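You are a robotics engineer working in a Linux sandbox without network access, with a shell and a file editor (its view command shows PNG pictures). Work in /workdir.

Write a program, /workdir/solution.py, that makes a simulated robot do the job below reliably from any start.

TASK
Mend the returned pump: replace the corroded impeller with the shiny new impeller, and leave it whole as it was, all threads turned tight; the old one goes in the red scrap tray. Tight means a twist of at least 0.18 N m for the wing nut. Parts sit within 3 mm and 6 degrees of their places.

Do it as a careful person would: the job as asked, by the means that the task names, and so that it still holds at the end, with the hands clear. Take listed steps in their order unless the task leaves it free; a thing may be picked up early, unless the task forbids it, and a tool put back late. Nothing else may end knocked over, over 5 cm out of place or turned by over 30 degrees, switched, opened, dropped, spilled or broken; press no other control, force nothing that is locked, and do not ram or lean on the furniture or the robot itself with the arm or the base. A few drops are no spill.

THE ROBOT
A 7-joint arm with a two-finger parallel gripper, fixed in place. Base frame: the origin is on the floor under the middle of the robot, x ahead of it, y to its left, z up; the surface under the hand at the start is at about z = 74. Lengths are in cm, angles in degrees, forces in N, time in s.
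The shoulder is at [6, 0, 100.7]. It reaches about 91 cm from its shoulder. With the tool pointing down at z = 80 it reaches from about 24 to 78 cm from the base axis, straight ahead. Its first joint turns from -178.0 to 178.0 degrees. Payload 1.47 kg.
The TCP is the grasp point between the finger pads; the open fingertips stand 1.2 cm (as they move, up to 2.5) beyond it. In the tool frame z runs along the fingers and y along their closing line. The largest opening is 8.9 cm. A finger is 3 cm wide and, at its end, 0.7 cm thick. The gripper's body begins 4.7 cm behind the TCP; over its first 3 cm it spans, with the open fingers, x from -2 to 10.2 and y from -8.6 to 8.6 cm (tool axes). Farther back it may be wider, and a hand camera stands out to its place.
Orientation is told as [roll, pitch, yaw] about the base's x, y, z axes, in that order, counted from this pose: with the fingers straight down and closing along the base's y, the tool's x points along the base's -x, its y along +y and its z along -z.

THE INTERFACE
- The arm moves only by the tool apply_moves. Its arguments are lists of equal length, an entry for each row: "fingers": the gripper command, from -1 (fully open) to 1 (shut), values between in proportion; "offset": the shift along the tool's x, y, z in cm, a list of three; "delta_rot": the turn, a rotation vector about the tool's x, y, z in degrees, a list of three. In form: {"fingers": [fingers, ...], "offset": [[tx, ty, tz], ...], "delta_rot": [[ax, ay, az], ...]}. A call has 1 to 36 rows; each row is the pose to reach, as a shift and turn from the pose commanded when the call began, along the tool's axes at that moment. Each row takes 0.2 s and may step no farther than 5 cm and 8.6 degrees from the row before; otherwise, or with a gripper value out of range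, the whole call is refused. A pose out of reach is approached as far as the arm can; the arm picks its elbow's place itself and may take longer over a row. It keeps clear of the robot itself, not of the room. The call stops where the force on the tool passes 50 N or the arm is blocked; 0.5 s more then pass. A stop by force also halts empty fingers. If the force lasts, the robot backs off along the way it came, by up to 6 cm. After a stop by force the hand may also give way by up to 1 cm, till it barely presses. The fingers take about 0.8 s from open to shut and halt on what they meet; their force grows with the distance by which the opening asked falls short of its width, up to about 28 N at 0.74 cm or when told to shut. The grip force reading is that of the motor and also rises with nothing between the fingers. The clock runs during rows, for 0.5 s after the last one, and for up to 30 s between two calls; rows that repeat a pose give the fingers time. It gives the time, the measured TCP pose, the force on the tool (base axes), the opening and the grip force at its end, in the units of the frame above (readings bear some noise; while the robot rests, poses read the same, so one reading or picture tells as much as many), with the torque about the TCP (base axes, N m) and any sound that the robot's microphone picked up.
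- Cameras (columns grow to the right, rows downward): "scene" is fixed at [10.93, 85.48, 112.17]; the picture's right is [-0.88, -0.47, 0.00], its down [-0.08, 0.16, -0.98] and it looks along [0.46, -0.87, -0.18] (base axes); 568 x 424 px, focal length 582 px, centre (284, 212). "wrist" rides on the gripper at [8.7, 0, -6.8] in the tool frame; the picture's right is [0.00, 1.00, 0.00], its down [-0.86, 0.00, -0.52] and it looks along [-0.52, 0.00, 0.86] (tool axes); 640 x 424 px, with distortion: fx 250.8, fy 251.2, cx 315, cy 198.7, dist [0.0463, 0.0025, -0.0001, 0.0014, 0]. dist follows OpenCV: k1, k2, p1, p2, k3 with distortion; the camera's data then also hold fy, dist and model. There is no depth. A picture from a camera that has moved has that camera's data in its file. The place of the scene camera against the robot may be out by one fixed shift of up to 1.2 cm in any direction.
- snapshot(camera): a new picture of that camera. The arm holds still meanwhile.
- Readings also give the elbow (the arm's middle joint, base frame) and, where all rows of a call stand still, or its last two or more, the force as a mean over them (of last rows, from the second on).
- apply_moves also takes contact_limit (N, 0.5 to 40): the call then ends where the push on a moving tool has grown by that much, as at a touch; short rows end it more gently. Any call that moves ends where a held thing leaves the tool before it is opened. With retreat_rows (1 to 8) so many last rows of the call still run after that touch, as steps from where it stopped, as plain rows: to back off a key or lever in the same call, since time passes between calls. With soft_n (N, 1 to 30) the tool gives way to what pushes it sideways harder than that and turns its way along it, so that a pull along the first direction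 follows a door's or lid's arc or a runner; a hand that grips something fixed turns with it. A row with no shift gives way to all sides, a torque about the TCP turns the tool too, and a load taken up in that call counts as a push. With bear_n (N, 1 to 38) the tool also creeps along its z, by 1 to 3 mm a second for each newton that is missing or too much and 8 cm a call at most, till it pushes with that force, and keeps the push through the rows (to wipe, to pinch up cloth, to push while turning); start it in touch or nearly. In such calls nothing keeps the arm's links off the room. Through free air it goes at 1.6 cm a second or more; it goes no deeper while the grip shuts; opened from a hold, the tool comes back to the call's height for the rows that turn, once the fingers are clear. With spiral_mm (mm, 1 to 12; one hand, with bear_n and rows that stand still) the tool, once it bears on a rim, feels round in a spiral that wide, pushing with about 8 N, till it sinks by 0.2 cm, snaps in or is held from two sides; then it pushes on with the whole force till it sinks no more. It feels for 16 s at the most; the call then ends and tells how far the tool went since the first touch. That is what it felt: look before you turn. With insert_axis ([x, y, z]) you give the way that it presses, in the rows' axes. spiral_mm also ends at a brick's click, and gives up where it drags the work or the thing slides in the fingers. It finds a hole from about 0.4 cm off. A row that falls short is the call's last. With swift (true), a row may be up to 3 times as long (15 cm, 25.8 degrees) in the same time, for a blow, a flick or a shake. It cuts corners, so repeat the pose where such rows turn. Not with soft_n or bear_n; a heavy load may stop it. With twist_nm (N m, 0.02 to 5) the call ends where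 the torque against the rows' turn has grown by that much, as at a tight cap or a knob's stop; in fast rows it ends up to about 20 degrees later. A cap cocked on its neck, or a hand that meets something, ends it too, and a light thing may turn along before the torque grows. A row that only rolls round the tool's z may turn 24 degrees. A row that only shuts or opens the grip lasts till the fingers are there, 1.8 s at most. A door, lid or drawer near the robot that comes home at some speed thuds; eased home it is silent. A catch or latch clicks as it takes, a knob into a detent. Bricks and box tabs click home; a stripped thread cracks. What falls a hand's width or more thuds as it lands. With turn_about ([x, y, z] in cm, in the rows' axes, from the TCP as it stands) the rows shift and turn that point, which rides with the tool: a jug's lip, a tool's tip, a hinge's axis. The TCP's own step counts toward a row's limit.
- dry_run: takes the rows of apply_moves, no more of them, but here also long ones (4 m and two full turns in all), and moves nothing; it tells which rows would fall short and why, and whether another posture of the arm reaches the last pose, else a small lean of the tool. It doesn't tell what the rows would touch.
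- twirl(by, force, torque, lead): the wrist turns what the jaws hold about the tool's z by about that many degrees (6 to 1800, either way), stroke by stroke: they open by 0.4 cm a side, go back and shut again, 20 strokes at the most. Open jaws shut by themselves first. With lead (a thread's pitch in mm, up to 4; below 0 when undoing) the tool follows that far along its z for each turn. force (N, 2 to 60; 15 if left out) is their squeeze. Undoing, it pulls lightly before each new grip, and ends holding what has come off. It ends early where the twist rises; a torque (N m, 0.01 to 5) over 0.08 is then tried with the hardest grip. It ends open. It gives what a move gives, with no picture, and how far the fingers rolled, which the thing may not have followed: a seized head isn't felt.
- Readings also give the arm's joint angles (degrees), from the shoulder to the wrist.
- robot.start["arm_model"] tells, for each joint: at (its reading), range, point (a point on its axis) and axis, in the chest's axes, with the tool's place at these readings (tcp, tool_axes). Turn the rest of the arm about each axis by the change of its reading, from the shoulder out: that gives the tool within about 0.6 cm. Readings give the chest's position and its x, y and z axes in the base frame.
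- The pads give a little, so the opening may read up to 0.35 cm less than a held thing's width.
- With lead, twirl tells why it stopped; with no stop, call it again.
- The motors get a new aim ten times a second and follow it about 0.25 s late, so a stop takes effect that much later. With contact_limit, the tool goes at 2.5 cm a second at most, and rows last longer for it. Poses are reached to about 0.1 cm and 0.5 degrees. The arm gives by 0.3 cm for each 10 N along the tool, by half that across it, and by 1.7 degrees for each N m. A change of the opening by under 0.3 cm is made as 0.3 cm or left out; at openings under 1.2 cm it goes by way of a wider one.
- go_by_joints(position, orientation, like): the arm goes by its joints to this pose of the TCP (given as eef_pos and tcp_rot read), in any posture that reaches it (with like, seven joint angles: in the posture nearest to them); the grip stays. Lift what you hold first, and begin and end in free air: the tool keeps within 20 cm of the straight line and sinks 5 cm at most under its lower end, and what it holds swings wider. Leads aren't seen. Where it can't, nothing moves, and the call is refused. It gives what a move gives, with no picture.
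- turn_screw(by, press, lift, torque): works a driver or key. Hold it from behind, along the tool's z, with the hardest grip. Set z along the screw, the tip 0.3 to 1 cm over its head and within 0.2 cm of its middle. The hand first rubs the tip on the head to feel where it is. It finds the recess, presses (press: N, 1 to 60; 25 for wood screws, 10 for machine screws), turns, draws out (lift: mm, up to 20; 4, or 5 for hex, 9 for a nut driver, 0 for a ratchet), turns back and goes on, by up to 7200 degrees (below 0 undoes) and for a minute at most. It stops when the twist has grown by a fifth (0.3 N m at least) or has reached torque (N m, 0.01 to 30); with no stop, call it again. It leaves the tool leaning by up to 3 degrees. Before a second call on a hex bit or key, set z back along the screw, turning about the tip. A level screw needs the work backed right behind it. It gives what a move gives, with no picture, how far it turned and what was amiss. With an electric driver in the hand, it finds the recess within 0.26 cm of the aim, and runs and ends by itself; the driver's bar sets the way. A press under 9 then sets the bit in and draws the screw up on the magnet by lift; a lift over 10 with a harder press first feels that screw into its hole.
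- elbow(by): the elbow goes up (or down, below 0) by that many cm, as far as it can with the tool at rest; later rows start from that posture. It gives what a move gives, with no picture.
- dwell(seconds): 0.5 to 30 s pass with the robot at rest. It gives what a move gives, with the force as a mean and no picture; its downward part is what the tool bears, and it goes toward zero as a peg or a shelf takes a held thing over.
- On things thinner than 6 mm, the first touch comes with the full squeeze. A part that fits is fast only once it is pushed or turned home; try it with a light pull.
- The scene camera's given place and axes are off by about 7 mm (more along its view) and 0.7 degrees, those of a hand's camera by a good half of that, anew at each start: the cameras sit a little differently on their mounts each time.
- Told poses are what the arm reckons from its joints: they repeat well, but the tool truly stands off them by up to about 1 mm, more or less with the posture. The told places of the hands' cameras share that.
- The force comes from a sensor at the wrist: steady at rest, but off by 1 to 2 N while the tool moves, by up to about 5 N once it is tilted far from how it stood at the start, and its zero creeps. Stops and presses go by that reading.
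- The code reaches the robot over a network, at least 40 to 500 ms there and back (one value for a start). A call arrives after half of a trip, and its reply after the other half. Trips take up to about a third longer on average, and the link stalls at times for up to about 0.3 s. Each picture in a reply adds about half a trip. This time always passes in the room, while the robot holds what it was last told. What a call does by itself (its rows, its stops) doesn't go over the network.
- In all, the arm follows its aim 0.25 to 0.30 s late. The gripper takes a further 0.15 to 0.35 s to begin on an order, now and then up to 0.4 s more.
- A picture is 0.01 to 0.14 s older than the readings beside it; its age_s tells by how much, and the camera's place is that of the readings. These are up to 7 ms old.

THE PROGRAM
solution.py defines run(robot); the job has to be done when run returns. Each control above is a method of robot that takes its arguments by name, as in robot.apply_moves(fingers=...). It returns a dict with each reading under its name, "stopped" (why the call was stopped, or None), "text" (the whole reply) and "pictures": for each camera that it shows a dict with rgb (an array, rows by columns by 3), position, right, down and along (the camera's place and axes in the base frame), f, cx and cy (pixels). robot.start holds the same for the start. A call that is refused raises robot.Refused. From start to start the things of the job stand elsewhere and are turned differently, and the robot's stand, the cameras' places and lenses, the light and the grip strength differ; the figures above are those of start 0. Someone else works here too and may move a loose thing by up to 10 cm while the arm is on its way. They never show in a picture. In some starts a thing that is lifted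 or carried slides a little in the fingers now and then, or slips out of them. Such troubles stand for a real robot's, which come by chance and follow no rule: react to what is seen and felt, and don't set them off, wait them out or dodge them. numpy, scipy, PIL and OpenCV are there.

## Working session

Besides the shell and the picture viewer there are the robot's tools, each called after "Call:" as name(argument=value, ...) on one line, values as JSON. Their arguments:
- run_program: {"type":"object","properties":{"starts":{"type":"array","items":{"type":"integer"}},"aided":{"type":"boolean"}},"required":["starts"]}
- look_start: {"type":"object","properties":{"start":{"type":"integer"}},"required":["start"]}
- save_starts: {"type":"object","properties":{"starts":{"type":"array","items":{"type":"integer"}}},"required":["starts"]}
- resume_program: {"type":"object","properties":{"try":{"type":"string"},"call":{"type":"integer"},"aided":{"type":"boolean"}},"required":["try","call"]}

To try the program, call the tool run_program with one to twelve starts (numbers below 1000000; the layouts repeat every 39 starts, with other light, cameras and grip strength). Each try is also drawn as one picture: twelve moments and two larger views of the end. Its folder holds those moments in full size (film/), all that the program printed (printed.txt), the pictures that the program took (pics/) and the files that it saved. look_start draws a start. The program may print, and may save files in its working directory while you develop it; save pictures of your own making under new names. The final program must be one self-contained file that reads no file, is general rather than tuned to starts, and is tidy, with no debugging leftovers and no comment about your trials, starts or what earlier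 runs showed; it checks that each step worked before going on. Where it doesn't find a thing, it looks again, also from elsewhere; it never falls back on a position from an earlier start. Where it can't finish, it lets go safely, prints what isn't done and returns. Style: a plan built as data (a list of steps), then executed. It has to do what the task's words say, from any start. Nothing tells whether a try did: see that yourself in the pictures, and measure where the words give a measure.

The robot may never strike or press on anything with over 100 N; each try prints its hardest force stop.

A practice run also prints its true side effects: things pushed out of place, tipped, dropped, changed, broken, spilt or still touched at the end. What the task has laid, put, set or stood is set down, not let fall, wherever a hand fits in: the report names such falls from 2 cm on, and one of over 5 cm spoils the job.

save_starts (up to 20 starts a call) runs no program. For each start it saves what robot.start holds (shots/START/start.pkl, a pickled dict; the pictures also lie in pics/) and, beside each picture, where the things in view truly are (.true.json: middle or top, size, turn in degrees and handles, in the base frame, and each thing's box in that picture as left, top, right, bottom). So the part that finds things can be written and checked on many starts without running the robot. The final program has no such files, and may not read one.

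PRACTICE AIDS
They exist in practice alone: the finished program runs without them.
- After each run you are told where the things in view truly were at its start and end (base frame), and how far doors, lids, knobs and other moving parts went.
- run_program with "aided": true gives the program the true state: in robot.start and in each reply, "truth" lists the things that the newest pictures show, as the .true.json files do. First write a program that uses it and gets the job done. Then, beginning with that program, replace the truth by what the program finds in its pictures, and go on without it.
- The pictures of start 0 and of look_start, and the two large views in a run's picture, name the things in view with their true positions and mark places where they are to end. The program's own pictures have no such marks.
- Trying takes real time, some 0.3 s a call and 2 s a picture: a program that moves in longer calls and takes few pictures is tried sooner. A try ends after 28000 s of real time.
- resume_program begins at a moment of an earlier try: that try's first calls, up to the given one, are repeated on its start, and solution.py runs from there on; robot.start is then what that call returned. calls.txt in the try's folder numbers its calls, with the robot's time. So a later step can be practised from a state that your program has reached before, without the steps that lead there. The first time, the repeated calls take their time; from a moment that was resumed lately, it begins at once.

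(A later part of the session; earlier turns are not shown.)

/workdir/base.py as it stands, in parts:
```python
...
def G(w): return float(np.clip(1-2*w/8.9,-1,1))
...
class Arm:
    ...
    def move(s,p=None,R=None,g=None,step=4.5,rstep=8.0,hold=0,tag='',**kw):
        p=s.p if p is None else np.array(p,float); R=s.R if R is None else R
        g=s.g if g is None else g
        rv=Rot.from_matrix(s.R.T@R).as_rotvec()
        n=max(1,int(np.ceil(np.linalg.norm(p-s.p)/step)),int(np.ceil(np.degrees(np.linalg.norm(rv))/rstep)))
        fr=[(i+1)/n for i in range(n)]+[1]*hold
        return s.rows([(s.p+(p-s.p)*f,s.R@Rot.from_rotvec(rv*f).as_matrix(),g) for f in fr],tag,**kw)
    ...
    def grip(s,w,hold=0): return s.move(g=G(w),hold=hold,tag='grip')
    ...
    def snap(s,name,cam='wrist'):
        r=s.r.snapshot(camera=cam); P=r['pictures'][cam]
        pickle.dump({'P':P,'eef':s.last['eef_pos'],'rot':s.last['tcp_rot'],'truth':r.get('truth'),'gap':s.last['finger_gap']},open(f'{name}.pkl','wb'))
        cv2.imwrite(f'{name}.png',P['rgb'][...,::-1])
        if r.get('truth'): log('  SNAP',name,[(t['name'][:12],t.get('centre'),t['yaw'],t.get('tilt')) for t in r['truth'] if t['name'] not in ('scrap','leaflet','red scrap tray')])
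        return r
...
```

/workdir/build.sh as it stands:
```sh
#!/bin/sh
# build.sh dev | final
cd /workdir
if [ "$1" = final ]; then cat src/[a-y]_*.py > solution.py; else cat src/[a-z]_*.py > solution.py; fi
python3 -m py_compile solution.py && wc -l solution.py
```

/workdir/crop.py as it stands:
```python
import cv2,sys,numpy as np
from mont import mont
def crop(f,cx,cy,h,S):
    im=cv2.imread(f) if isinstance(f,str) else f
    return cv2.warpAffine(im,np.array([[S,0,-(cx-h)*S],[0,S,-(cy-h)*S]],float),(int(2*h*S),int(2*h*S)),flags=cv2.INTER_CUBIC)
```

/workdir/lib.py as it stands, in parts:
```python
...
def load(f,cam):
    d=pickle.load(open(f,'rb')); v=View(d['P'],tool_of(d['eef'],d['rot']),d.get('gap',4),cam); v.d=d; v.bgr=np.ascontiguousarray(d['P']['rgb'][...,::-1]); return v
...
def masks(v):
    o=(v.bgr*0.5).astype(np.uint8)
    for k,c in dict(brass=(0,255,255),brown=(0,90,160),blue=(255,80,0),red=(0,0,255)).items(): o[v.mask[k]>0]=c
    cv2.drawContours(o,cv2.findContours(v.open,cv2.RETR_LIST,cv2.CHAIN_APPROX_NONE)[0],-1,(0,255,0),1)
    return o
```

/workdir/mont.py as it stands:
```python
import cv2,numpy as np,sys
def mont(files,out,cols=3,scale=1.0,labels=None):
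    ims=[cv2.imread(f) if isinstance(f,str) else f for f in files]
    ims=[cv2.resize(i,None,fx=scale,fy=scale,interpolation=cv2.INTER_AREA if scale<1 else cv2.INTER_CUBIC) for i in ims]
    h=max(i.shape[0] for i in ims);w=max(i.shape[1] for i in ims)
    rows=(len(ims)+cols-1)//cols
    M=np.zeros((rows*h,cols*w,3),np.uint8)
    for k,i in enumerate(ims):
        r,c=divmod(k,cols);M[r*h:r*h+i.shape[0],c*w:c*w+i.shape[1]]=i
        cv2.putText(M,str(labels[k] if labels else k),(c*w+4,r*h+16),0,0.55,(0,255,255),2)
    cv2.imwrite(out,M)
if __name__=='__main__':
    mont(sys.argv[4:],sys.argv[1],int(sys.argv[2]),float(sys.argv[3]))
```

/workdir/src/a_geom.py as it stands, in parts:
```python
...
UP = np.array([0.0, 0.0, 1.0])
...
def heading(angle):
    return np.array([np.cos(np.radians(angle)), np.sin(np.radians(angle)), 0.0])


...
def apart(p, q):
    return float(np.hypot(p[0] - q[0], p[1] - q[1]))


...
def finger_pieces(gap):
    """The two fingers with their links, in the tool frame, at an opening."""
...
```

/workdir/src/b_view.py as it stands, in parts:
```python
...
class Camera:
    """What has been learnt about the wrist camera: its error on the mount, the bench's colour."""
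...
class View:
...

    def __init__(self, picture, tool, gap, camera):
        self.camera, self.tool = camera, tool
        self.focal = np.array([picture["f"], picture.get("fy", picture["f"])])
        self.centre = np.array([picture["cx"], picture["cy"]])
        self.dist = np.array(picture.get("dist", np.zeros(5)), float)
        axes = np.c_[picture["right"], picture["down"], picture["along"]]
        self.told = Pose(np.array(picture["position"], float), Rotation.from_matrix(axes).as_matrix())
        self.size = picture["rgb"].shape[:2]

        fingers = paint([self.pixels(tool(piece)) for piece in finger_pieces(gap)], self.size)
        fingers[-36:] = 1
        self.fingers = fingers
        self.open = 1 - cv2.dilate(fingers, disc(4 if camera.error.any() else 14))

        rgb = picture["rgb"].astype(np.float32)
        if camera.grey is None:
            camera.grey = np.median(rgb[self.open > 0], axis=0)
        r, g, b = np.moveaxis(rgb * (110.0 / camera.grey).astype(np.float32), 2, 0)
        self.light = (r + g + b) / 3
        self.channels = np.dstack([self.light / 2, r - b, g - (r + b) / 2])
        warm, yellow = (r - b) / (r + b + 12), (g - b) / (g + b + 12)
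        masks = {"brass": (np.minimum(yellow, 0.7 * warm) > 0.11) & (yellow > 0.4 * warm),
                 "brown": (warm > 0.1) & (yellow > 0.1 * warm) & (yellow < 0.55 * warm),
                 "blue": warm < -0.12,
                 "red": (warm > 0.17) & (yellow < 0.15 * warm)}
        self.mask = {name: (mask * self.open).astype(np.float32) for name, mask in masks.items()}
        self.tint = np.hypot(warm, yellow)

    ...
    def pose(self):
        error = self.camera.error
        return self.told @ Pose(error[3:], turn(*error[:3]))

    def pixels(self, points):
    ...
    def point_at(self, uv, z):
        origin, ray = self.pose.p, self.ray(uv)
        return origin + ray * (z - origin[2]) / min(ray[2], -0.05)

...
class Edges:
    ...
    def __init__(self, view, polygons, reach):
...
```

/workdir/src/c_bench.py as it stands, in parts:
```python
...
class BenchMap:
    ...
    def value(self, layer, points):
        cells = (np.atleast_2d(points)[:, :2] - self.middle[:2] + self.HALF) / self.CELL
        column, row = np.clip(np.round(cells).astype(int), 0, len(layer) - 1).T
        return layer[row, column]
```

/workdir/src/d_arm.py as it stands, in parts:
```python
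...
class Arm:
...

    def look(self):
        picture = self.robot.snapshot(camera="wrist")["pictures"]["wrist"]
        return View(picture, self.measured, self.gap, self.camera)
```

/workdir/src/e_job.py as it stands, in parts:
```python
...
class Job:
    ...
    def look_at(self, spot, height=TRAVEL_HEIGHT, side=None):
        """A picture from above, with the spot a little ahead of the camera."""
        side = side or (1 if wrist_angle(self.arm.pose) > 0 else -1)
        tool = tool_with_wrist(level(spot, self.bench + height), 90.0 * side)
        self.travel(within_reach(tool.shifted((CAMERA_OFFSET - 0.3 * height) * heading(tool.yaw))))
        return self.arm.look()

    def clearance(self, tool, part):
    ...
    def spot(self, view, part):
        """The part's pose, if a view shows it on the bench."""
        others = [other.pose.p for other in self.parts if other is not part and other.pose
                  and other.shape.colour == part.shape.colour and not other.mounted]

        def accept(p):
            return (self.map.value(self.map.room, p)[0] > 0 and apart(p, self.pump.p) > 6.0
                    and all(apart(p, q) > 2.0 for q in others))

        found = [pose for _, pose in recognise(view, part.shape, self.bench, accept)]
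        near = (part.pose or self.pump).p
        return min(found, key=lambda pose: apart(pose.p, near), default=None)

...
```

View /workdir/v/a.png

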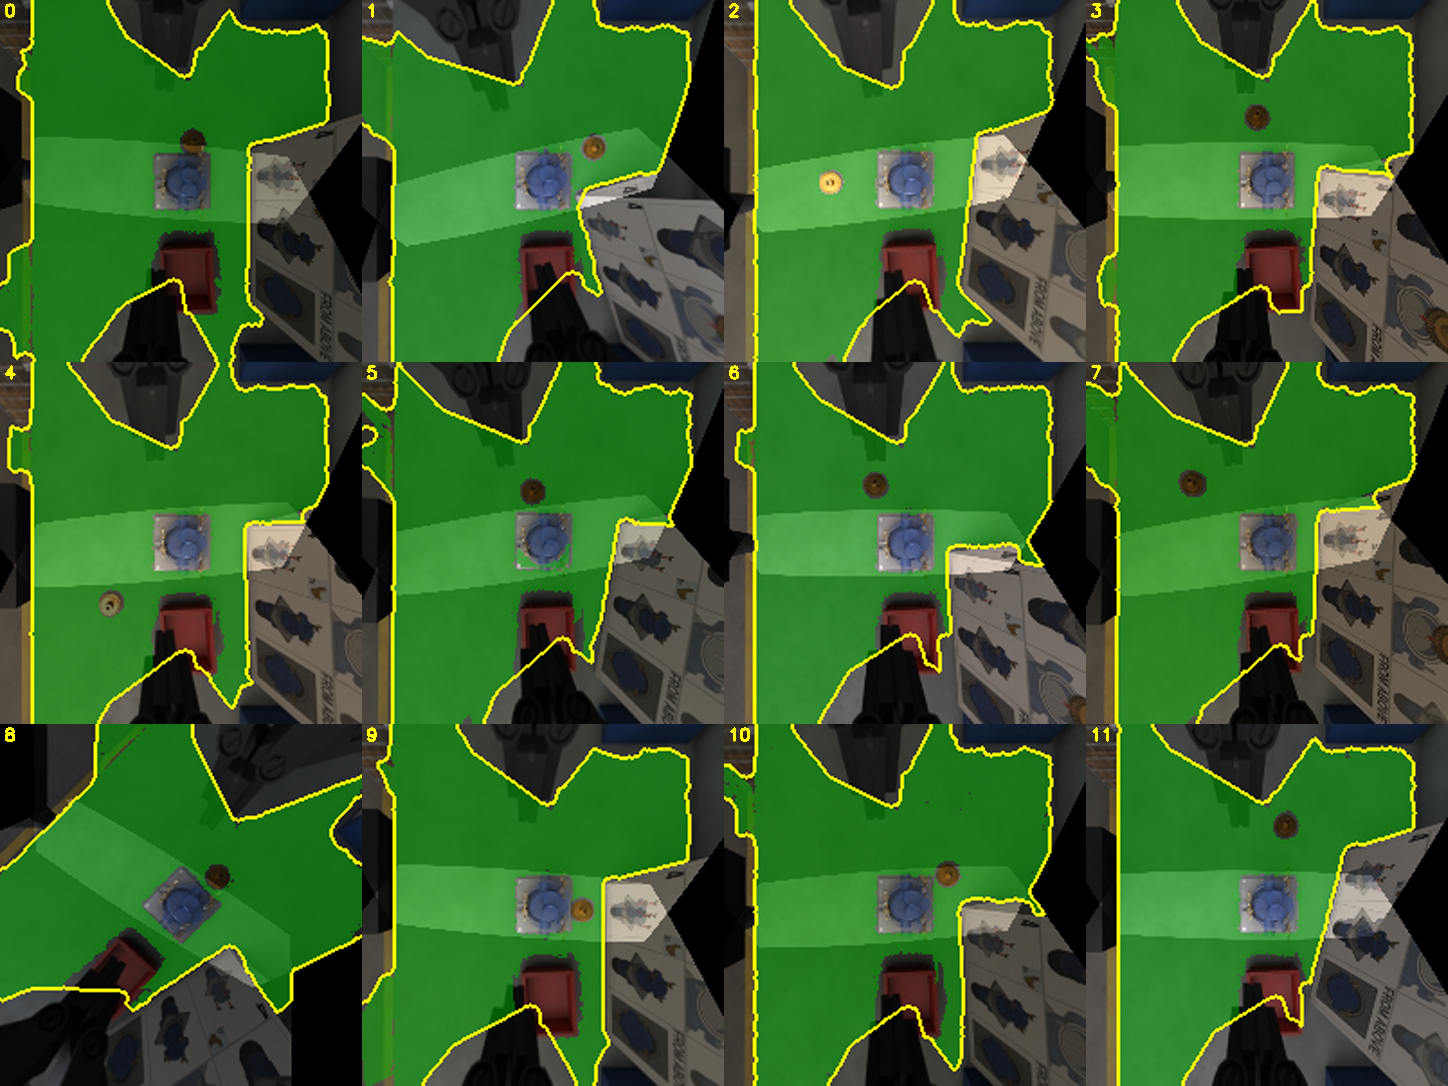

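```bash
cd /workdir/src && python3 - <<'E'
def sub(f,a,b):
    s=open(f).read(); assert s.count(a)==1,(f,a,s.count(a)); open(f,'w').write(s.replace(a,b))
sub('e_job.py','''        others = [other.pose.p for other in self.parts if other is not part and other.pose
                  and other.shape.colour == part.shape.colour and not other.mounted]

        def accept(p):
            return (self.map.value(self.map.room, p)[0] > 0 and apart(p, self.pump.p) > 6.0
                    and all(apart(p, q) > 2.0 for q in others))
''','''        middle = part.shape.height / 2 * UP
        others = [view.point_at(view.pixels(other.pose(middle)), self.bench + middle[2]) for other in self.parts
                  if other is not part and other.pose and other.shape is part.shape]

        def accept(p):
            return (self.map.value(self.map.room, p)[0] > 0 and apart(p, self.pump.p) > 6.0
                    and all(apart(p, q) > 2.0 for q in others))
''')
sub('b_view.py','def __init__(self, picture, tool, gap, camera):','def __init__(self, picture, tool, gap, camera, hidden=()):')
sub('b_view.py','for piece in finger_pieces(gap)], self.size)','for piece in finger_pieces(gap) + list(hidden)], self.size)')
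sub('b_view.py','        self.fingers = fingers\n','')
sub('d_arm.py','def look(self):','def look(self, hidden=()):')
sub('d_arm.py','self.gap, self.camera)','self.gap, self.camera, hidden)')
sub('e_job.py','''heading(tool.yaw))))
        return self.arm.look()
''','''heading(tool.yaw))))
        return self.arm.look([part.hold(piece) for part in self.parts if part.hold for piece in part.shape.pieces])
''')
E
cat > /workdir/ed.py <<'E'
def sub(f,a,b):
    f='/workdir/src/'+f; s=open(f).read(); assert s.count(a)==1,(f,a,s.count(a)); open(f,'w').write(s.replace(a,b))
E
cd /workdir && ./build.sh dev
```

```text
1185 solution.py
```

Call:
run_program(starts=[0,1,4,9], aided=true)

```text
start 0: the program ran to its end; ended at 441 s after 264 calls; force stops 0; side effects: none; picture: runs/012_start0/film.png
truly, at the start (base frame, cm): shiny new impeller middle [70.1, 5.8, 75.1], turned 61.0 degrees; impeller cover middle [66.1, -5.0, 82.8], turned -90.0 degrees; wing nut middle [69.6, -9.6, 83.1], turned -90.0 degrees; wing nut middle [69.6, -0.4, 83.1], turned -90.0 degrees; wing nut middle [61.7, -5.0, 83.1], turned -90.0 degrees; scrap top [68.0, -29.0, 74.4], turned -87.0 degrees
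truly, at the end (base frame, cm): shiny new impeller middle [70.1, 5.8, 75.1], turned 61.0 degrees; impeller cover middle [66.1, -5.0, 82.8], turned -90.0 degrees; wing nut middle [69.9, -20.1, 74.7], turned 162.0 degrees; wing nut middle [54.9, -17.6, 74.9], turned -15.0 degrees; wing nut middle [54.5, 6.8, 74.9], turned 100.0 degrees; red scrap tray middle [68.0, -29.0, 76.0], turned -87.0 degrees; leaflet middle [95.6, -17.0, 87.3], turned -90.0 degrees
Stopped at 'take off wing nut 3': the fingers missed a nut's wings.
Not done: take off wing nut 3; take off the cover; see how the impeller sits; put the corroded impeller in the scrap tray; fit the new impeller; put the cover back; screw on wing nut 1; screw on wing nut 2; screw on wing nut 3; take the hand clear.

start 1: the program ran to its end; ended at 659 s after 368 calls; force stops 0; side effects: none; picture: runs/012_start1/film.png
truly, at the start (base frame, cm): shiny new impeller middle [76.1, 24.3, 75.1], turned 118.0 degrees; impeller cover middle [61.2, 15.0, 82.8], turned -90.0 degrees; wing nut middle [64.7, 10.4, 83.1], turned -90.0 degrees; wing nut middle [64.7, 19.6, 83.1], turned -90.0 degrees; wing nut middle [56.7, 15.0, 83.1], turned -90.0 degrees; scrap top [63.0, -9.0, 74.4], turned -87.0 degrees
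truly, at the end (base frame, cm): shiny new impeller middle [62.0, 15.0, 81.8], turned 94.0 degrees; impeller cover middle [43.3, 35.1, 75.3], turned -60.0 degrees; wing nut middle [45.5, 20.9, 74.9], turned -66.0 degrees; wing nut middle [50.0, 27.4, 74.9], turned -103.0 degrees; wing nut middle [50.4, 1.9, 74.9], turned 105.0 degrees; corroded impeller middle [63.0, -8.8, 75.5], turned -112.0 degrees
= f(*a, **k)
             ~^^^^^^^^^
  File "solution.py", line 404, in refine
    x, quality = align(model, np.zeros(len(freedom)), stiffness, reaches)
                 ~~~~~^^^^^^^^^^^^^^^^^^^^^^^^^^^^^^^^^^^^^^^^^^^^^^^^^^^
  File "solution.py", line 379, in align
    edges = [Edges(view, polygons, reach) for view, polygons in model(x)]
             ~~~~~^^^^^^^^^^^^^^^^^^^^^^^
  File "solution.py", line 340, in __init__
    t = ((along - length[k]) / np.diff(length)[k])[:, None]
                               ~~~~~~~~~~~~~~~^^^
IndexError: index 38 is out of bounds for axis 0 with size 38

start 4: the program ran to its end; ended at 27 s after 16 calls; force stops 0; side effects: none; picture: runs/012_start4/film.png
truly, at the start (base frame, cm): shiny new impeller middle [42.4, -11.7, 75.1], turned -130.0 degrees; impeller cover middle [61.2, 5.0, 82.8], turned -90.0 degrees; wing nut middle [64.7, 0.4, 83.1], turned -90.0 degrees; wing nut middle [64.7, 9.6, 83.1], turned -90.0 degrees; wing nut middle [56.7, 5.0, 83.1], turned -90.0 degrees; scrap top [63.0, -19.0, 74.4], turned -87.0 degrees; red scrap tray middle [63.0, -19.0, 76.0], turned -87.0 degrees
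truly, at the end (base frame, cm): shiny new impeller middle [42.4, -11.7, 75.1], turned -130.0 degrees; impeller cover middle [61.2, 5.0, 82.8], turned -90.0 degrees; wing nut middle [64.7, 0.4, 83.1], turned -90.0 degrees; wing nut middle [64.7, 9.6, 83.1], turned -90.0 degrees; wing nut middle [56.7, 5.0, 83.1], turned -90.0 degrees; scrap top [63.0, -19.0, 74.4], turned -87.0 degrees
Stopped at 'find the pump': no pump was seen.
Not done: find the pump; find the new impeller and the scrap tray; take off wing nut 1; take off wing nut 2; take off wing nut 3; take off the cover; see how the impeller sits; put the corroded impeller in the scrap tray; fit the new impeller; put the cover back; screw on wing nut 1; screw on wing nut 2; screw on wing nut 3; take the hand clear.

start 9: the program ran to its end; ended at 573 s after 331 calls; force stops 0; side effects: none; picture: runs/012_start9/film.png
truly, at the start (base frame, cm): shiny new impeller middle [72.7, -6.5, 75.1], turned -115.0 degrees; impeller cover middle [61.1, -5.0, 82.8], turned -90.0 degrees; wing nut middle [64.6, -9.6, 83.1], turned -90.0 degrees; wing nut middle [64.6, -0.4, 83.1], turned -90.0 degrees; wing nut middle [56.7, -5.0, 83.1], turned -90.0 degrees; scrap top [63.0, -29.0, 74.4], turned -87.0 degrees
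truly, at the end (base frame, cm): shiny new impeller middle [72.7, -6.5, 75.1], turned -115.0 degrees; impeller cover middle [42.8, 1.4, 75.3], turned -88.0 degrees; wing nut middle [69.2, 11.1, 74.9], turned 52.0 degrees; wing nut middle [50.2, -17.5, 74.9], turned -15.0 degrees; wing nut middle [52.7, 9.5, 74.9], turned 100.0 degrees; corroded impeller middle [62.0, -5.0, 82.0], turned -88.0 degrees; red scrap tray middle [63.0, -29.0, 76.0], turned -87.0 degrees; leaflet middle [88.8, -19.9, 87.3], turned -89.0 degrees
Stopped at 'put the corroded impeller in the scrap tray': the corroded impeller kept slipping from the fingers.
Not done: put the corroded impeller in the scrap tray; fit the new impeller; put the cover back; screw on wing nut 1; screw on wing nut 2; screw on wing nut 3; take the hand clear.
```

```bash
cd /workdir/runs && cut -c1-170 012_start4/log.txt | grep -v SNAP | tail -22; echo; grep -v SNAP 012_start0/log.txt | cut -c1-170 | grep -nE "^[<>!]" | cut -c1-120 | sed -n 1,60p; tail -22 012_start0/log.txt | cut -c1-200
```

```text
> find_pump
    #1 apply 1  t 1.8 [47.91, 2.53, 103.85] [0.0, 0.0, 0.0] F [0.1, -0.1, -0.1] T 0.0 gap 0.0 22.9 J [87, -38, -64, 115, -34, 85, -147]  
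    #2 go_by 0  t 8.4 [53.97, -0.04, 106.02] [0.0, -0.1, 29.8] F [0.3, 0.3, 0.4] T 0.0 gap 0.0 22.9 J [15, 0, -15, 101, 0, 78, 150]  
    #3 apply 1  t 9.2 [53.98, -0.04, 106.05] [-0.1, -0.1, 29.9] F [0.1, 0.3, 0.3] T 0.0 gap 0.0 22.3 J [15, 0, -15, 101, 0, 78, 150]  
<< pump_candidates []
    #5 go_by 0  t 11.2 [38.18, -38.22, 105.99] [0.2, 0.2, -15.0] F [0.4, 0.2, 0.1] T 0.0 gap 0.0 22.7 J [-32, 4, -18, 96, 1, 79, 144]  
    #6 apply 1  t 12.1 [38.18, -38.18, 106.0] [0.0, 0.2, -14.9] F [0.3, 0.5, 0.0] T 0.0 gap 0.0 22.2 J [-32, 4, -18, 96, 1, 79, 144]  
<< pump_candidates []
    #8 go_by 0  t 15.0 [38.15, 38.22, 106.02] [0.0, -0.2, 75.1] F [0.4, -0.2, 0.1] T 0.0 gap 0.0 23.1 J [42, 3, 7, 97, 0, 78, 155]  
    #9 apply 1  t 15.8 [38.16, 38.21, 106.02] [0.0, -0.2, 75.1] F [0.5, 0.0, 0.0] T 0.0 gap 0.0 22.5 J [42, 3, 7, 97, 0, 78, 155]  
<< pump_candidates []
    #11 go_by 0  t 19.8 [-0.05, -53.98, 105.94] [0.2, 0.1, -60.1] F [0.1, -0.2, 0.1] T 0.0 gap 0.0 23.2 J [-91, 13, -5, 85, 1, 81, 142]  
    #12 apply 1  t 20.6 [0.02, -54.0, 106.04] [0.1, 0.1, -60.0] F [0.2, 0.0, 0.3] T 0.0 gap 0.0 23.0 J [-91, 13, -5, 85, 1, 81, 142]  
<< pump_candidates []
    #14 go_by 0  t 25.7 [-0.07, 53.97, 105.94] [0.1, 0.0, 120.2] F [0.3, -0.2, -0.1] T 0.0 gap 0.0 23.0 J [92, 13, 4, 85, 0, 81, 156]  
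    #15 apply 1  t 26.5 [-0.02, 53.97, 105.97] [0.1, -0.2, 120.2] F [0.4, -0.1, 0.1] T 0.0 gap 0.0 22.2 J [92, 12, 4, 85, 0, 81, 156]  
<< pump_candidates []
! find_pump Failure('no pump was seen')

1:> find_pump
5:<< pump_candidates [[0.72,P(66.80,-4.00,74.00 y60.0 t0.0)]]
6:>> measure_pump P(66.80,-4.00,74.00 y60.0 t0.0)
10:<<< pump_candidates [[0.50,P(66.80,-5.20,74.00 y60.0 t0.0)]]
17:<<< calibrate [P(67.02,-5.11,74.00 y59.9 t0.0),[P(69.68,-0.53,82.20 y90.1 t0.0),P(61.72,-5.10,82.20 y89.8 t0.0),P(69.
18:>>> probe [67.02 -5.11 74.  ] 84.10
24:<<< probe 84.10
25:<<< calibrate [P(67.02,-5.11,74.00 y59.9 t0.0),[P(69.68,-0.52,82.20 y90.1 t0.0),P(61.72,-5.10,82.20 y89.8 t0.0),P(69.
26:>>> spot . new impeller
27:<<<< best_match [0.90,P(70.22,5.68,74.00 y0.0 t0.0)]
28:<<< spot P(70.22,5.68,74.00 y0.0 t0.0)
29:>>> spot . scrap tray
30:>>> spot . scrap tray
31:<<<< best_match [0.91,P(68.47,-29.37,74.00 y-82.5 t0.0)]
32:<<< spot P(68.47,-29.37,74.00 y-82.5 t0.0)
33:<< measure_pump True
34:> look_round
35:> carry wing nut 1 . .
36:>> unscrew wing nut 1
41:>>> close_on wing nut 1
43:<<< close_on True P(69.68,-0.52,82.20 y90.1 t0.0)
95:>>> comes_off
98:<<< comes_off False
104:>>> comes_off
107:<<< comes_off False
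113:>>> comes_off
115:<<< comes_off True
116:>>> lift wing nut 1
118:>>>> check_hold wing nut 1
119:>> park wing nut 1
120:>>> free_spot wing nut 1
121:<<< free_spot [ 55.02 -17.61  74.  ] P(69.68,-0.52,82.20 y90.1 t0.0)
122:>>> set_down wing nut 1 [ 55.02 -17.61  74.  ]
123:>>>> easiest [P(55.02,-17.61,77.50 y-90.4 t0.0),P(55.02,-17.61,77.50 y-75.4 t0.0),P(55.02,-17.61,77.50 y-60.4 t0.0),
124:<<<< easiest P(55.02,-17.61,77.50 y164.6 t0.0) P(69.68,-0.52,82.20 y90.1 t0.0)
128:>>>> check_hold wing nut 1
130:>>>> let_go wing nut 1
133:>>> measure . wing nut 1
134:<<<< best_match [0.93,P(54.87,-17.67,74.00 y164.6 t0.0)]
135:<<<< refine [P(54.91,-17.70,74.00 y164.6 t0.0),0.99]
136:<<< measure True P(54.91,-17.70,74.00 y164.6 t0.0)
137:> carry wing nut 2 . .
138:>> unscrew wing nut 2
143:>>> close_on wing nut 2
145:<<< close_on True P(61.72,-5.10,82.20 y89.8 t0.0)
197:>>> comes_off
200:<<< comes_off False
206:>>> comes_off
209:<<< comes_off False
215:>>> comes_off
217:<<< comes_off True
218:>>> lift wing nut 2
220:>>>> check_hold wing nut 2
221:>> park wing nut 2
222:>>> free_spot wing nut 2
223:<<< free_spot [54.52  6.89 74.  ] P(61.72,-5.10,82.20 y89.8 t0.0)
224:>>> set_down wing nut 2 [54.52  6.89 74.  ]
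225:>>>> easiest [P(54.52,6.89,77.50 y-94.7 t0.0),P(54.52,6.89,77.50 y-79.7 t0.0),P(54.52,6.89,77.50 y-64.7 t0.0),P(54.5
226:<<<< easiest P(54.52,6.89,77.50 y-79.7 t0.0) P(61.72,-5.10,82.20 y89.8 t0.0)
231:>>>> check_hold wing nut 2
    #249 apply 1  t 417.1 [69.65, -9.69, 86.29] [-0.1, -0.2, 82.1] F [0.4, -0.4, -0.2] T 0.01 gap 3.81 0.1 J [-12, 39, 4, 77, -3, 62, 91]  
    #250 apply 1  t 418.5 [69.65, -9.69, 86.3] [-0.1, -0.2, 82.0] F [0.2, -0.3, -0.3] T -0.03 gap 0.35 25.3 J [-12, 39, 4, 77, -3, 62, 91]  
    #251 apply 8  t 420.7 [69.7, -9.55, 86.39] [0.2, 0.1, -97.7] F [0.8, 2.3, 1.6] T 0.0 gap 0.35 25.1 J [-33, 45, 37, 76, -28, 66, -75]  
>>> comes_off
    #252 apply 10 {'contact_limit': 3} t 422.2 [69.71, -9.55, 86.39] [0.1, 0.1, -97.8] F [-0.7, 2.2, 0.3] T 0.03 gap 0.32 25.5 J [-33, 45, 37, 76, -28, 66, -75] STOP row 4: the force on the tool chang
    #253 apply 2  t 423.2 [69.7, -9.55, 86.39] [0.2, 0.2, -97.8] F [0.4, 2.6, 1.3] T 0.02 gap 0.32 25.3 J [-33, 45, 37, 76, -28, 66, -75]  
<<< comes_off False
    #254 apply 1  t 424.5 [69.7, -9.7, 86.23] [-0.2, -0.1, -97.8] F [-0.1, -0.4, -0.2] T 0.01 gap 3.81 0.1 J [-33, 46, 37, 75, -28, 67, -75]  
    #255 apply 8  t 426.7 [69.69, -9.77, 86.29] [0.1, -0.2, 81.8] F [0.4, -0.2, 0.1] T 0.0 gap 3.81 0.0 J [-12, 40, 4, 77, -3, 62, 91]  
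    #256 apply 1  t 427.6 [69.69, -9.75, 86.27] [0.1, -0.2, 82.1] F [0.5, -0.2, 0.0] T 0.0 gap 3.81 0.0 J [-12, 40, 4, 77, -3, 62, 90]  
    #257 apply 1  t 429.2 [69.66, -9.75, 86.26] [0.2, -0.2, 82.1] F [-1.0, -0.3, 0.0] T 0.01 gap 0.32 25.3 J [-12, 40, 4, 77, -3, 63, 90]  
    #258 apply 8  t 431.4 [69.68, -9.5, 86.31] [0.1, 0.0, -97.3] F [0.8, 3.0, 0.1] T 0.0 gap 0.32 25.8 J [-33, 45, 37, 76, -28, 66, -76]  
>>> comes_off
    #259 apply 10 {'contact_limit': 3} t 433.3 [69.67, -9.79, 86.68] [0.2, -0.2, -97.9] F [0.5, -0.7, 2.0] T 0.01 gap 0.32 25.7 J [-33, 45, 37, 76, -28, 67, -75] STOP row 6: the force on the tool chan
    #260 apply 2  t 434.4 [69.67, -9.78, 86.68] [0.3, -0.2, -97.9] F [-0.6, -1.4, 6.4] T 0.01 gap 0.32 25.5 J [-33, 45, 37, 76, -28, 67, -75]  
<<< comes_off False
    #261 apply 1  t 436.2 [69.64, -9.76, 86.67] [0.1, -0.1, -97.8] F [0.6, -0.4, 0.1] T 0.01 gap 3.81 0.1 J [-33, 45, 37, 76, -28, 67, -76]  
    #262 apply 8  t 438.5 [69.62, -9.76, 86.22] [0.0, -0.3, 81.8] F [0.4, 0.0, -0.3] T 0.03 gap 3.81 0.1 J [-11, 39, 3, 77, -2, 62, 90]  
    #263 apply 1  t 439.3 [69.62, -9.75, 86.26] [0.0, -0.2, 82.1] F [0.5, 0.1, -0.3] T 0.01 gap 3.81 0.0 J [-11, 39, 4, 77, -2, 62, 90]  
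    #264 apply 1  t 440.8 [69.62, -9.75, 86.26] [0.0, -0.2, 82.2] F [0.6, 0.1, -0.3] T 0.01 gap 0.0 22.9 J [-11, 39, 4, 77, -2, 62, 90]  
!! unscrew Failure("the fingers missed a nut's wings")
! carry Failure("the fingers missed a nut's wings")
```

```bash
cd /workdir && python3 -c "
from lib import *
ims=[]
for k in range(5):
    v=load(f'runs/012_start4/p{k:03d}.pkl',Camera()); ims.append(v.bgr)
ims.insert(1,masks(load('runs/012_start4/p000.pkl',Camera())))
mont(ims,'v/a.png',3,0.7)"; sed -n '/inspect_shaft/,$p' runs/012_start9/log.txt | grep -v SNAP | cut -c1-190 | sed -n 1,50p
```

```text
> inspect_shaft
>> probe [62.15 -4.98 82.88] 82.88
    #285 apply 3  t 480.5 [43.63, 1.48, 89.52] [0.2, 0.0, -94.7] F [-0.2, 0.3, 0.3] T -0.01 gap 5.25 0.1 J [-14, -12, 16, 142, 4, 49, -86]  
    #286 apply 1  t 482.1 [43.63, 1.46, 89.5] [0.2, 0.0, -94.7] F [-0.2, 0.2, 0.2] T -0.01 gap 0.0 21.6 J [-14, -12, 16, 142, 4, 49, -86]  
    #287 apply 8  t 484.3 [62.14, -4.97, 89.48] [0.0, 0.0, -94.6] F [-0.2, 0.4, 0.3] T -0.01 gap 0.0 21.2 J [-15, 22, 12, 100, -5, 57, -86]  
    #288 apply 8 {'contact_limit': 4} t 486.5 [62.1, -4.98, 86.33] [0.0, 0.0, -94.6] F [0.1, 0.1, -0.1] T 0.0 gap 0.0 22.1 J [-15, 24, 12, 102, -6, 53, -86]  
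    #289 apply 36 {'contact_limit': 2.5} t 490.3 [62.15, -4.99, 85.35] [0.0, 0.0, -94.6] F [-0.1, -0.1, 0.7] T 0.0 gap 0.0 21.7 J [-15, 25, 12, 103, -6, 52, -86] STOP row 16: the force on th
    #290 apply 1  t 491.1 [62.13, -4.97, 85.97] [0.0, 0.0, -94.6] F [-0.2, 0.1, 0.3] T -0.01 gap 0.0 21.6 J [-15, 24, 12, 103, -6, 52, -86]  
<< probe 82.89
    #291 apply 2  t 492.0 [62.16, -4.98, 89.43] [0.0, 0.0, -94.6] F [0.2, 0.2, 0.1] T -0.01 gap 0.0 21.8 J [-15, 22, 12, 100, -5, 57, -86]  
    #292 apply 4  t 493.4 [61.54, -12.48, 89.46] [0.0, 0.0, -94.7] F [0.3, 0.2, 0.1] T -0.01 gap 0.0 21.8 J [-21, 23, 10, 99, -4, 58, -94]  
    #293 apply 6 {'contact_limit': 5} t 495.2 [61.55, -12.46, 87.37] [0.0, 0.0, -94.6] F [0.2, 0.2, 0.4] T -0.01 gap 0.0 21.8 J [-21, 24, 10, 100, -5, 55, -94]  
<< hexagon_yaw [-29.83,0.52]
> carry corroded impeller . .
>> pull_off corroded impeller
    #295 apply 1  t 496.1 [61.51, -12.44, 89.45] [-0.1, 0.0, -94.6] F [0.0, 0.2, 0.1] T 0.0 gap 0.0 21.5 J [-21, 23, 10, 99, -4, 58, -94]  
    #296 apply 1  t 497.5 [61.52, -12.44, 89.48] [0.0, 0.0, -94.6] F [0.0, 0.1, 0.2] T -0.01 gap 3.6 0.0 J [-21, 23, 10, 99, -4, 58, -94]  
    #297 apply 4  t 499.0 [62.14, -4.99, 89.47] [0.0, 0.0, -94.6] F [-0.1, 0.0, 0.3] T -0.01 gap 3.6 0.1 J [-15, 22, 12, 100, -5, 57, -86]  
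    #298 apply 12 {'contact_limit': 5} t 502.0 [62.14, -5.0, 84.15] [0.0, 0.0, -94.6] F [-0.1, 0.2, 0.5] T 0.0 gap 3.6 0.0 J [-15, 26, 11, 103, -6, 50, -86]  
>>> close_on corroded impeller
    #299 apply 1  t 503.2 [62.01, -5.0, 84.13] [-0.2, 0.0, -94.6] F [-2.6, 0.7, 0.9] T 0.02 gap 2.2 27.4 J [-15, 26, 11, 103, -6, 50, -86]  
<<< close_on True P(62.15,-4.98,80.68 y-29.8 t0.0)
    #300 apply 36  t 508.9 [62.22, -4.95, 85.71] [0.1, 0.0, -94.6] F [0.2, 0.3, 0.3] T -0.01 gap 0.0 22.5 J [-15, 25, 12, 103, -6, 52, -86] STOP row 25: the held thing left the tool; the com
!! pull_off Dropped('a part left the fingers')
>> pull_off corroded impeller
    #302 apply 2  t 510.1 [62.19, -5.0, 89.53] [0.0, 0.0, -94.6] F [-0.1, 0.2, 0.4] T -0.01 gap 0.0 22.6 J [-15, 22, 12, 100, -5, 57, -86]  
    #303 apply 1  t 511.6 [62.2, -4.98, 89.52] [0.0, 0.0, -94.6] F [-0.2, 0.1, 0.5] T -0.01 gap 3.6 0.1 J [-15, 22, 12, 100, -5, 57, -86]  
    #304 apply 12 {'contact_limit': 5} t 514.6 [62.18, -5.03, 84.19] [0.0, 0.0, -94.6] F [0.1, -0.1, 0.5] T 0.0 gap 3.6 0.1 J [-15, 26, 11, 103, -6, 50, -86]  
>>> close_on corroded impeller
    #305 apply 1  t 515.8 [62.06, -5.02, 84.15] [-0.3, 0.0, -94.6] F [-3.4, 0.5, 1.2] T 0.01 gap 2.15 28.0 J [-15, 26, 11, 103, -6, 50, -86]  
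<<< close_on True P(62.23,-4.95,82.21 y-29.9 t0.1)
    #306 apply 36  t 521.4 [62.24, -4.98, 85.69] [0.1, 0.0, -94.6] F [0.0, 0.3, 0.4] T 0.0 gap 0.0 22.9 J [-15, 25, 12, 103, -6, 52, -86] STOP row 25: the held thing left the tool; the comma
!! pull_off Dropped('a part left the fingers')
>> pull_off corroded impeller
    #308 apply 2  t 522.5 [62.25, -4.97, 89.52] [0.0, 0.0, -94.6] F [0.2, 0.1, 0.0] T -0.01 gap 0.0 22.4 J [-15, 22, 12, 100, -5, 57, -86]  
    #309 apply 1  t 523.9 [62.26, -4.96, 89.45] [0.0, 0.0, -94.6] F [0.0, 0.1, 0.0] T -0.01 gap 3.6 0.0 J [-15, 22, 12, 100, -5, 57, -86]  
    #310 apply 12 {'contact_limit': 5} t 526.9 [62.13, -4.93, 84.18] [0.0, 0.0, -94.6] F [0.1, 0.5, 0.4] T 0.0 gap 3.6 0.0 J [-15, 26, 11, 103, -6, 50, -85]  
>>> close_on corroded impeller
    #311 apply 1  t 528.3 [62.06, -4.93, 84.18] [-0.1, 0.0, -94.6] F [-2.4, 0.5, 0.7] T -0.01 gap 2.15 28.0 J [-15, 26, 11, 104, -6, 50, -85]  
<<< close_on True P(62.25,-4.95,83.72 y-29.9 t0.2)
    #312 apply 36  t 533.9 [62.16, -4.99, 85.73] [0.1, 0.0, -94.6] F [0.5, 0.1, 0.2] T -0.01 gap 0.0 22.4 J [-15, 24, 12, 103, -6, 52, -86] STOP row 25: the held thing left the tool; the com
!! pull_off Dropped('a part left the fingers')
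>> pull_off corroded impeller
    #314 apply 2  t 535.0 [62.17, -4.98, 89.45] [0.0, 0.0, -94.6] F [0.2, 0.2, 0.1] T -0.01 gap 0.0 22.5 J [-15, 22, 12, 100, -5, 57, -86]  
    #315 apply 1  t 536.4 [62.17, -4.97, 89.45] [0.0, 0.0, -94.6] F [0.1, 0.3, 0.1] T -0.01 gap 3.6 0.1 J [-15, 22, 12, 100, -5, 57, -86]  
    #316 apply 12 {'contact_limit': 5} t 539.4 [62.16, -5.02, 84.14] [0.0, 0.0, -94.6] F [0.3, 0.3, 0.2] T -0.01 gap 3.6 0.0 J [-15, 26, 11, 103, -6, 50, -86]  
>>> close_on corroded impeller
    #317 apply 1  t 541.0 [62.02, -4.99, 84.18] [-0.2, -0.1, -94.6] F [-2.9, 0.3, 2.0] T 0.0 gap 2.15 28.1 J [-15, 26, 11, 103, -6, 50, -86]  
<<< close_on True P(62.16,-4.95,85.27 y-29.9 t0.3)
    #318 apply 36  t 548.3 [62.3, -4.94, 86.48] [0.4, -0.1, -94.6] F [0.0, 0.7, 0.0] T -0.01 gap 0.0 22.8 J [-15, 24, 12, 102, -6, 53, -86] STOP row 35: the held thing left the tool; the com
```

View /workdir/v/a.png

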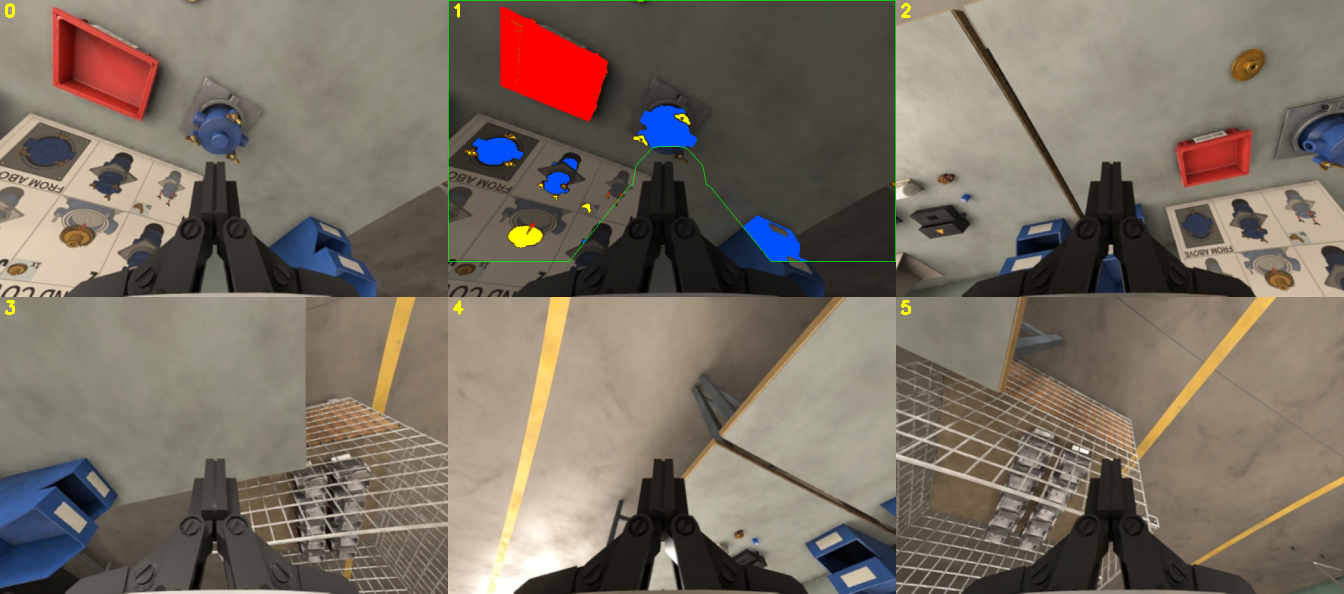

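```bash
cd /workdir && sed -n '296,300p' runs/012_start9/calls.txt | cut -c1-150; sed -n '/pull_off corroded/,/^>> scrap/p' runs/012_start1/log.txt | grep -v SNAP | cut -c1-150 | tail -12; sed -n '/fit_impeller/,/carry cover/p' runs/012_start1/log.txt | cut -c1-170 | head -40; cat > body.py <<'E'
def run(robot):
    a=Arm(robot); a.g=G(3.6)
    a.snap('a0'); a.grip(0); a.move(hold=3,tag='held')
    for k in range(12):
        a.move(a.p+[0,0,0.15],hold=3,tag='lift')
        if k%3==2: a.snap(f'b{k}')
        if a.last['stopped']: break
E
cat base.py body.py > solution.py
```

```text
296 497.5 s apply_moves
297 499.0 s apply_moves
298 502.0 s apply_moves
299 503.2 s apply_moves
300 508.9 s apply_moves
    #284 apply 1  t 499.8 [63.69, 7.59, 89.41] [-0.1, 0.0, -76.4] F [-0.3, 0.6, 0.3] T -0.01 gap 3.61 0.2 J [-4, 25, 13, 95, -7, 59, -91]  
    #285 apply 4  t 501.3 [61.84, 14.91, 89.43] [-0.1, -0.1, -76.3] F [-0.4, 0.3, 0.7] T 0.0 gap 3.61 0.1 J [1, 25, 15, 96, -7, 59, -83]  
    #286 apply 12 {'contact_limit': 5} t 504.4 [61.92, 14.86, 84.16] [-0.1, 0.0, -76.4] F [-0.3, 0.1, 0.5] T -0.01 gap 3.61 0.1 J [2, 29, 15, 99, -9, 
>>> close_on corroded impeller
    #287 apply 1  t 505.8 [61.98, 14.87, 84.16] [0.0, 0.0, -76.4] F [1.4, 0.6, 1.0] T 0.0 gap 2.21 28.0 J [2, 29, 15, 99, -9, 52, -82]  
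<<< close_on True P(61.92,14.91,80.65 y-29.8 t0.0)
    #288 apply 36  t 513.7 [61.93, 14.91, 86.18] [-0.2, 0.0, -76.4] F [-0.7, 0.1, -1.3] T 0.0 gap 2.21 27.4 J [1, 27, 15, 98, -8, 55, -83]  
    #289 apply 2  t 514.8 [61.92, 14.93, 86.32] [-0.1, 0.0, -76.4] F [-0.5, -0.1, -1.1] T 0.0 gap 2.21 27.8 J [1, 27, 15, 98, -8, 55, -83]  
>>> lift corroded impeller
    #290 apply 4  t 516.2 [61.88, 14.91, 87.87] [-0.1, 0.0, -76.4] F [-0.5, 0.3, -1.0] T 0.0 gap 2.21 27.7 J [1, 26, 15, 97, -8, 57, -83]  
>>>> check_hold corroded impeller
>> scrap corroded impeller
>> fit_impeller new impeller
>>> seat new impeller . 1.70 20
>>>> easiest [P(61.92,14.91,84.31 y-179.8 t8.0),P(61.92,14.91,84.31 y-119.8 t8.0),P(61.92,14.91,84.31 y-59.8 t8.0),P(61.92,14.91,84.31 y0.2 t8.0)] new impeller
<<<< easiest P(61.92,14.91,84.31 y-179.8 t8.0) P(75.98,24.24,73.95 y-20.9 t0.0)
    #314 apply 4  t 556.3 [75.23, 23.95, 89.48] [0.0, 7.9, -170.8] F [-0.5, 0.5, -0.8] T -0.02 gap 2.21 28.0 J [19, 56, 0, 46, 0, 69, 10]  
    #315 apply 7  t 558.4 [61.92, 14.94, 89.44] [0.1, 8.0, -179.6] F [-0.3, -0.2, -0.9] T 0.01 gap 2.21 28.1 J [19, 19, -3, 106, -1, 46, 16]  
    #316 apply 7 {'contact_limit': 5} t 560.5 [61.91, 14.9, 86.86] [0.1, 8.0, -179.6] F [-0.4, -0.2, -1.2] T 0.0 gap 2.21 27.8 J [18, 21, -3, 107, -1, 43, 16]  
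>>>> check_hold new impeller
    #317 SNAP p028 ('shiny ', [62.0, 14.9, 84.4], 109.0, 0) ('impell', [37.7, 31.0, 75.3], -60.0, 0) ('wing n', [45.5, 20.9, 74.9], -66.0, 0) ('wing n', [50.0, 27.4, 74.9
    #318 apply 30 {'contact_limit': 4} t 563.8 [61.94, 14.98, 86.01] [0.1, 8.0, -179.6] F [-0.5, 0.2, 0.6] T 0.01 gap 2.21 27.9 J [18, 22, -3, 108, -1, 41, 16] STOP row 1
    #319 apply 5 {'bear_n': 20, 'spiral_mm': 4} t 573.2 [61.97, 14.8, 85.9] [-2.4, 8.7, -179.9] F [-0.1, 0.9, 0.5] T 0.01 gap 2.16 27.8 J [17, 21, -2, 109, 1, 39, 13] STO
    #320 apply 13  t 576.6 [61.95, 14.93, 86.99] [0.2, 8.0, 179.9] F [-0.3, 0.2, -1.3] T 0.0 gap 2.16 27.8 J [18, 21, -3, 107, -1, 43, 16]  
>>>> park new impeller
>>>>> free_spot new impeller
<<<<< free_spot [44.42 10.41 73.95] P(75.98,24.24,73.95 y-20.9 t0.0)
>>>>> set_down new impeller [44.42 10.41 73.95]
>>>>>> easiest [P(44.42,10.41,77.61 y-179.8 t8.0),P(44.42,10.41,77.61 y-164.8 t8.0),P(44.42,10.41,77.61 y-149.8 t8.0),P(44.42,10.41,77.61 y-134.8 t8.0)] new impeller
<<<<<< easiest P(44.42,10.41,77.61 y-179.8 t8.0) P(75.98,24.24,73.95 y-20.9 t0.0)
    #321 apply 1  t 577.5 [61.92, 14.87, 89.33] [0.2, 7.9, 179.9] F [-0.5, 0.1, -1.5] T 0.01 gap 2.16 27.1 J [18, 19, -3, 106, -1, 46, 16]  
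    #322 apply 8  t 579.8 [44.36, 10.46, 89.38] [0.2, 8.0, 179.9] F [-0.3, 0.3, -1.1] T 0.0 gap 2.16 28.1 J [19, -12, -2, 145, -4, 39, 19]  
    #323 apply 22 {'contact_limit': 5} t 584.9 [44.44, 10.43, 79.13] [0.2, 8.0, 179.9] F [-0.4, 0.1, -1.2] T 0.01 gap 2.16 27.7 J [18, 2, -2, 150, -6, 19, 21]  
>>>>>> check_hold new impeller
    #324 SNAP p029 ('shiny ', [44.5, 10.4, 76.7], 112.0, 2) ('impell', [37.7, 31.0, 75.3], -60.0, 0) ('wing n', [45.5, 20.9, 74.9], -66.0, 0) ('wing n', [50.0, 27.4, 74.9
    #325 apply 21 {'contact_limit': 2.5} t 588.8 [44.47, 10.43, 77.58] [0.2, 8.0, 179.9] F [-0.2, 0.3, -1.2] T -0.01 gap 2.16 28.0 J [18, 5, -2, 150, -7, 16, 22] STOP row
>>>>>> let_go new impeller
    #326 apply 1  t 590.3 [44.49, 10.44, 77.6] [0.2, 8.0, 179.9] F [-0.3, 0.2, 0.1] T 0.0 gap 3.84 0.0 J [18, 5, -2, 150, -7, 16, 22]  
    #327 apply 3  t 591.6 [44.37, 10.4, 81.61] [0.2, 8.0, 179.9] F [-0.4, 0.4, 0.2] T 0.0 gap 3.84 0.0 J [18, -1, -2, 150, -5, 24, 20]  
    #328 SNAP p030 ('shiny ', [44.5, 10.4, 75.1], 112.0, 0) ('impell', [37.7, 31.0, 75.3], -60.0, 0) ('wing n', [45.5, 20.9, 74.9], -66.0, 0) ('wing n', [50.0, 27.4, 74.9
>>>>> measure . new impeller
<<<<<< best_match [0.97,P(44.47,10.35,73.95 y-30.1 t0.0)]
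<<<<<< hexagon_yaw [-8.06,0.69]
<<<<<< refine [P(44.44,10.35,73.95 y-15.7 t0.0),0.63]
<<<<< measure True P(44.44,10.35,73.95 y-15.7 t0.0)
<<< seat False P(44.44,10.35,73.95 y-15.7 t0.0)
<< fit_impeller False P(44.44,10.35,73.95 y-15.7 t0.0)
>> pick_up new impeller
    #329 apply 3  t 593.1 [44.38, 10.44, 89.46] [0.2, 8.0, 179.9] F [-0.4, 0.2, 0.3] T -0.01 gap 3.84 0.0 J [18, -13, -2, 145, -4, 39, 19]  
    #330 apply 1  t 594.0 [44.43, 10.43, 89.44] [0.2, 8.0, 179.9] F [-0.4, 0.3, 0.4] T -0.01 gap 3.84 0.1 J [18, -12, -2, 145, -4, 39, 19]  
>>> locate new impeller
    #331 apply 12  t 597.0 [43.54, 14.3, 89.4] [-0.2, 0.2, 103.0] F [-0.3, 0.3, 0.1] T 0.01 gap 3.84 0.0 J [13, -7, 7, 137, 1, 49, 97]  
```

Call:
resume_program(try="012_start9", call=298, aided=true)

```text
start 9: the program ran to its end; ended at 522 s after 19 calls; force stops 0; side effects: none; picture: runs/013_start9/film.png
truly, at the start (base frame, cm): shiny new impeller middle [72.7, -6.5, 75.1], turned -115.0 degrees; impeller cover middle [61.1, -5.0, 82.8], turned -90.0 degrees; wing nut middle [64.6, -9.6, 83.1], turned -90.0 degrees; wing nut middle [64.6, -0.4, 83.1], turned -90.0 degrees; wing nut middle [56.7, -5.0, 83.1], turned -90.0 degrees; scrap top [63.0, -29.0, 74.4], turned -87.0 degrees
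truly, at the end (base frame, cm): shiny new impeller middle [72.7, -6.5, 75.1], turned -115.0 degrees; impeller cover middle [42.8, 1.4, 75.3], turned -88.0 degrees; wing nut middle [69.2, 11.1, 74.9], turned 52.0 degrees; wing nut middle [50.2, -17.5, 74.9], turned -15.0 degrees; wing nut middle [52.7, 9.5, 74.9], turned 100.0 degrees; corroded impeller middle [62.0, -5.0, 81.8], turned -88.0 degrees; red scrap tray middle [63.0, -29.0, 76.0], turned -87.0 degrees; leaflet middle [88.8, -19.9, 87.3], turned -89.0 degrees
```

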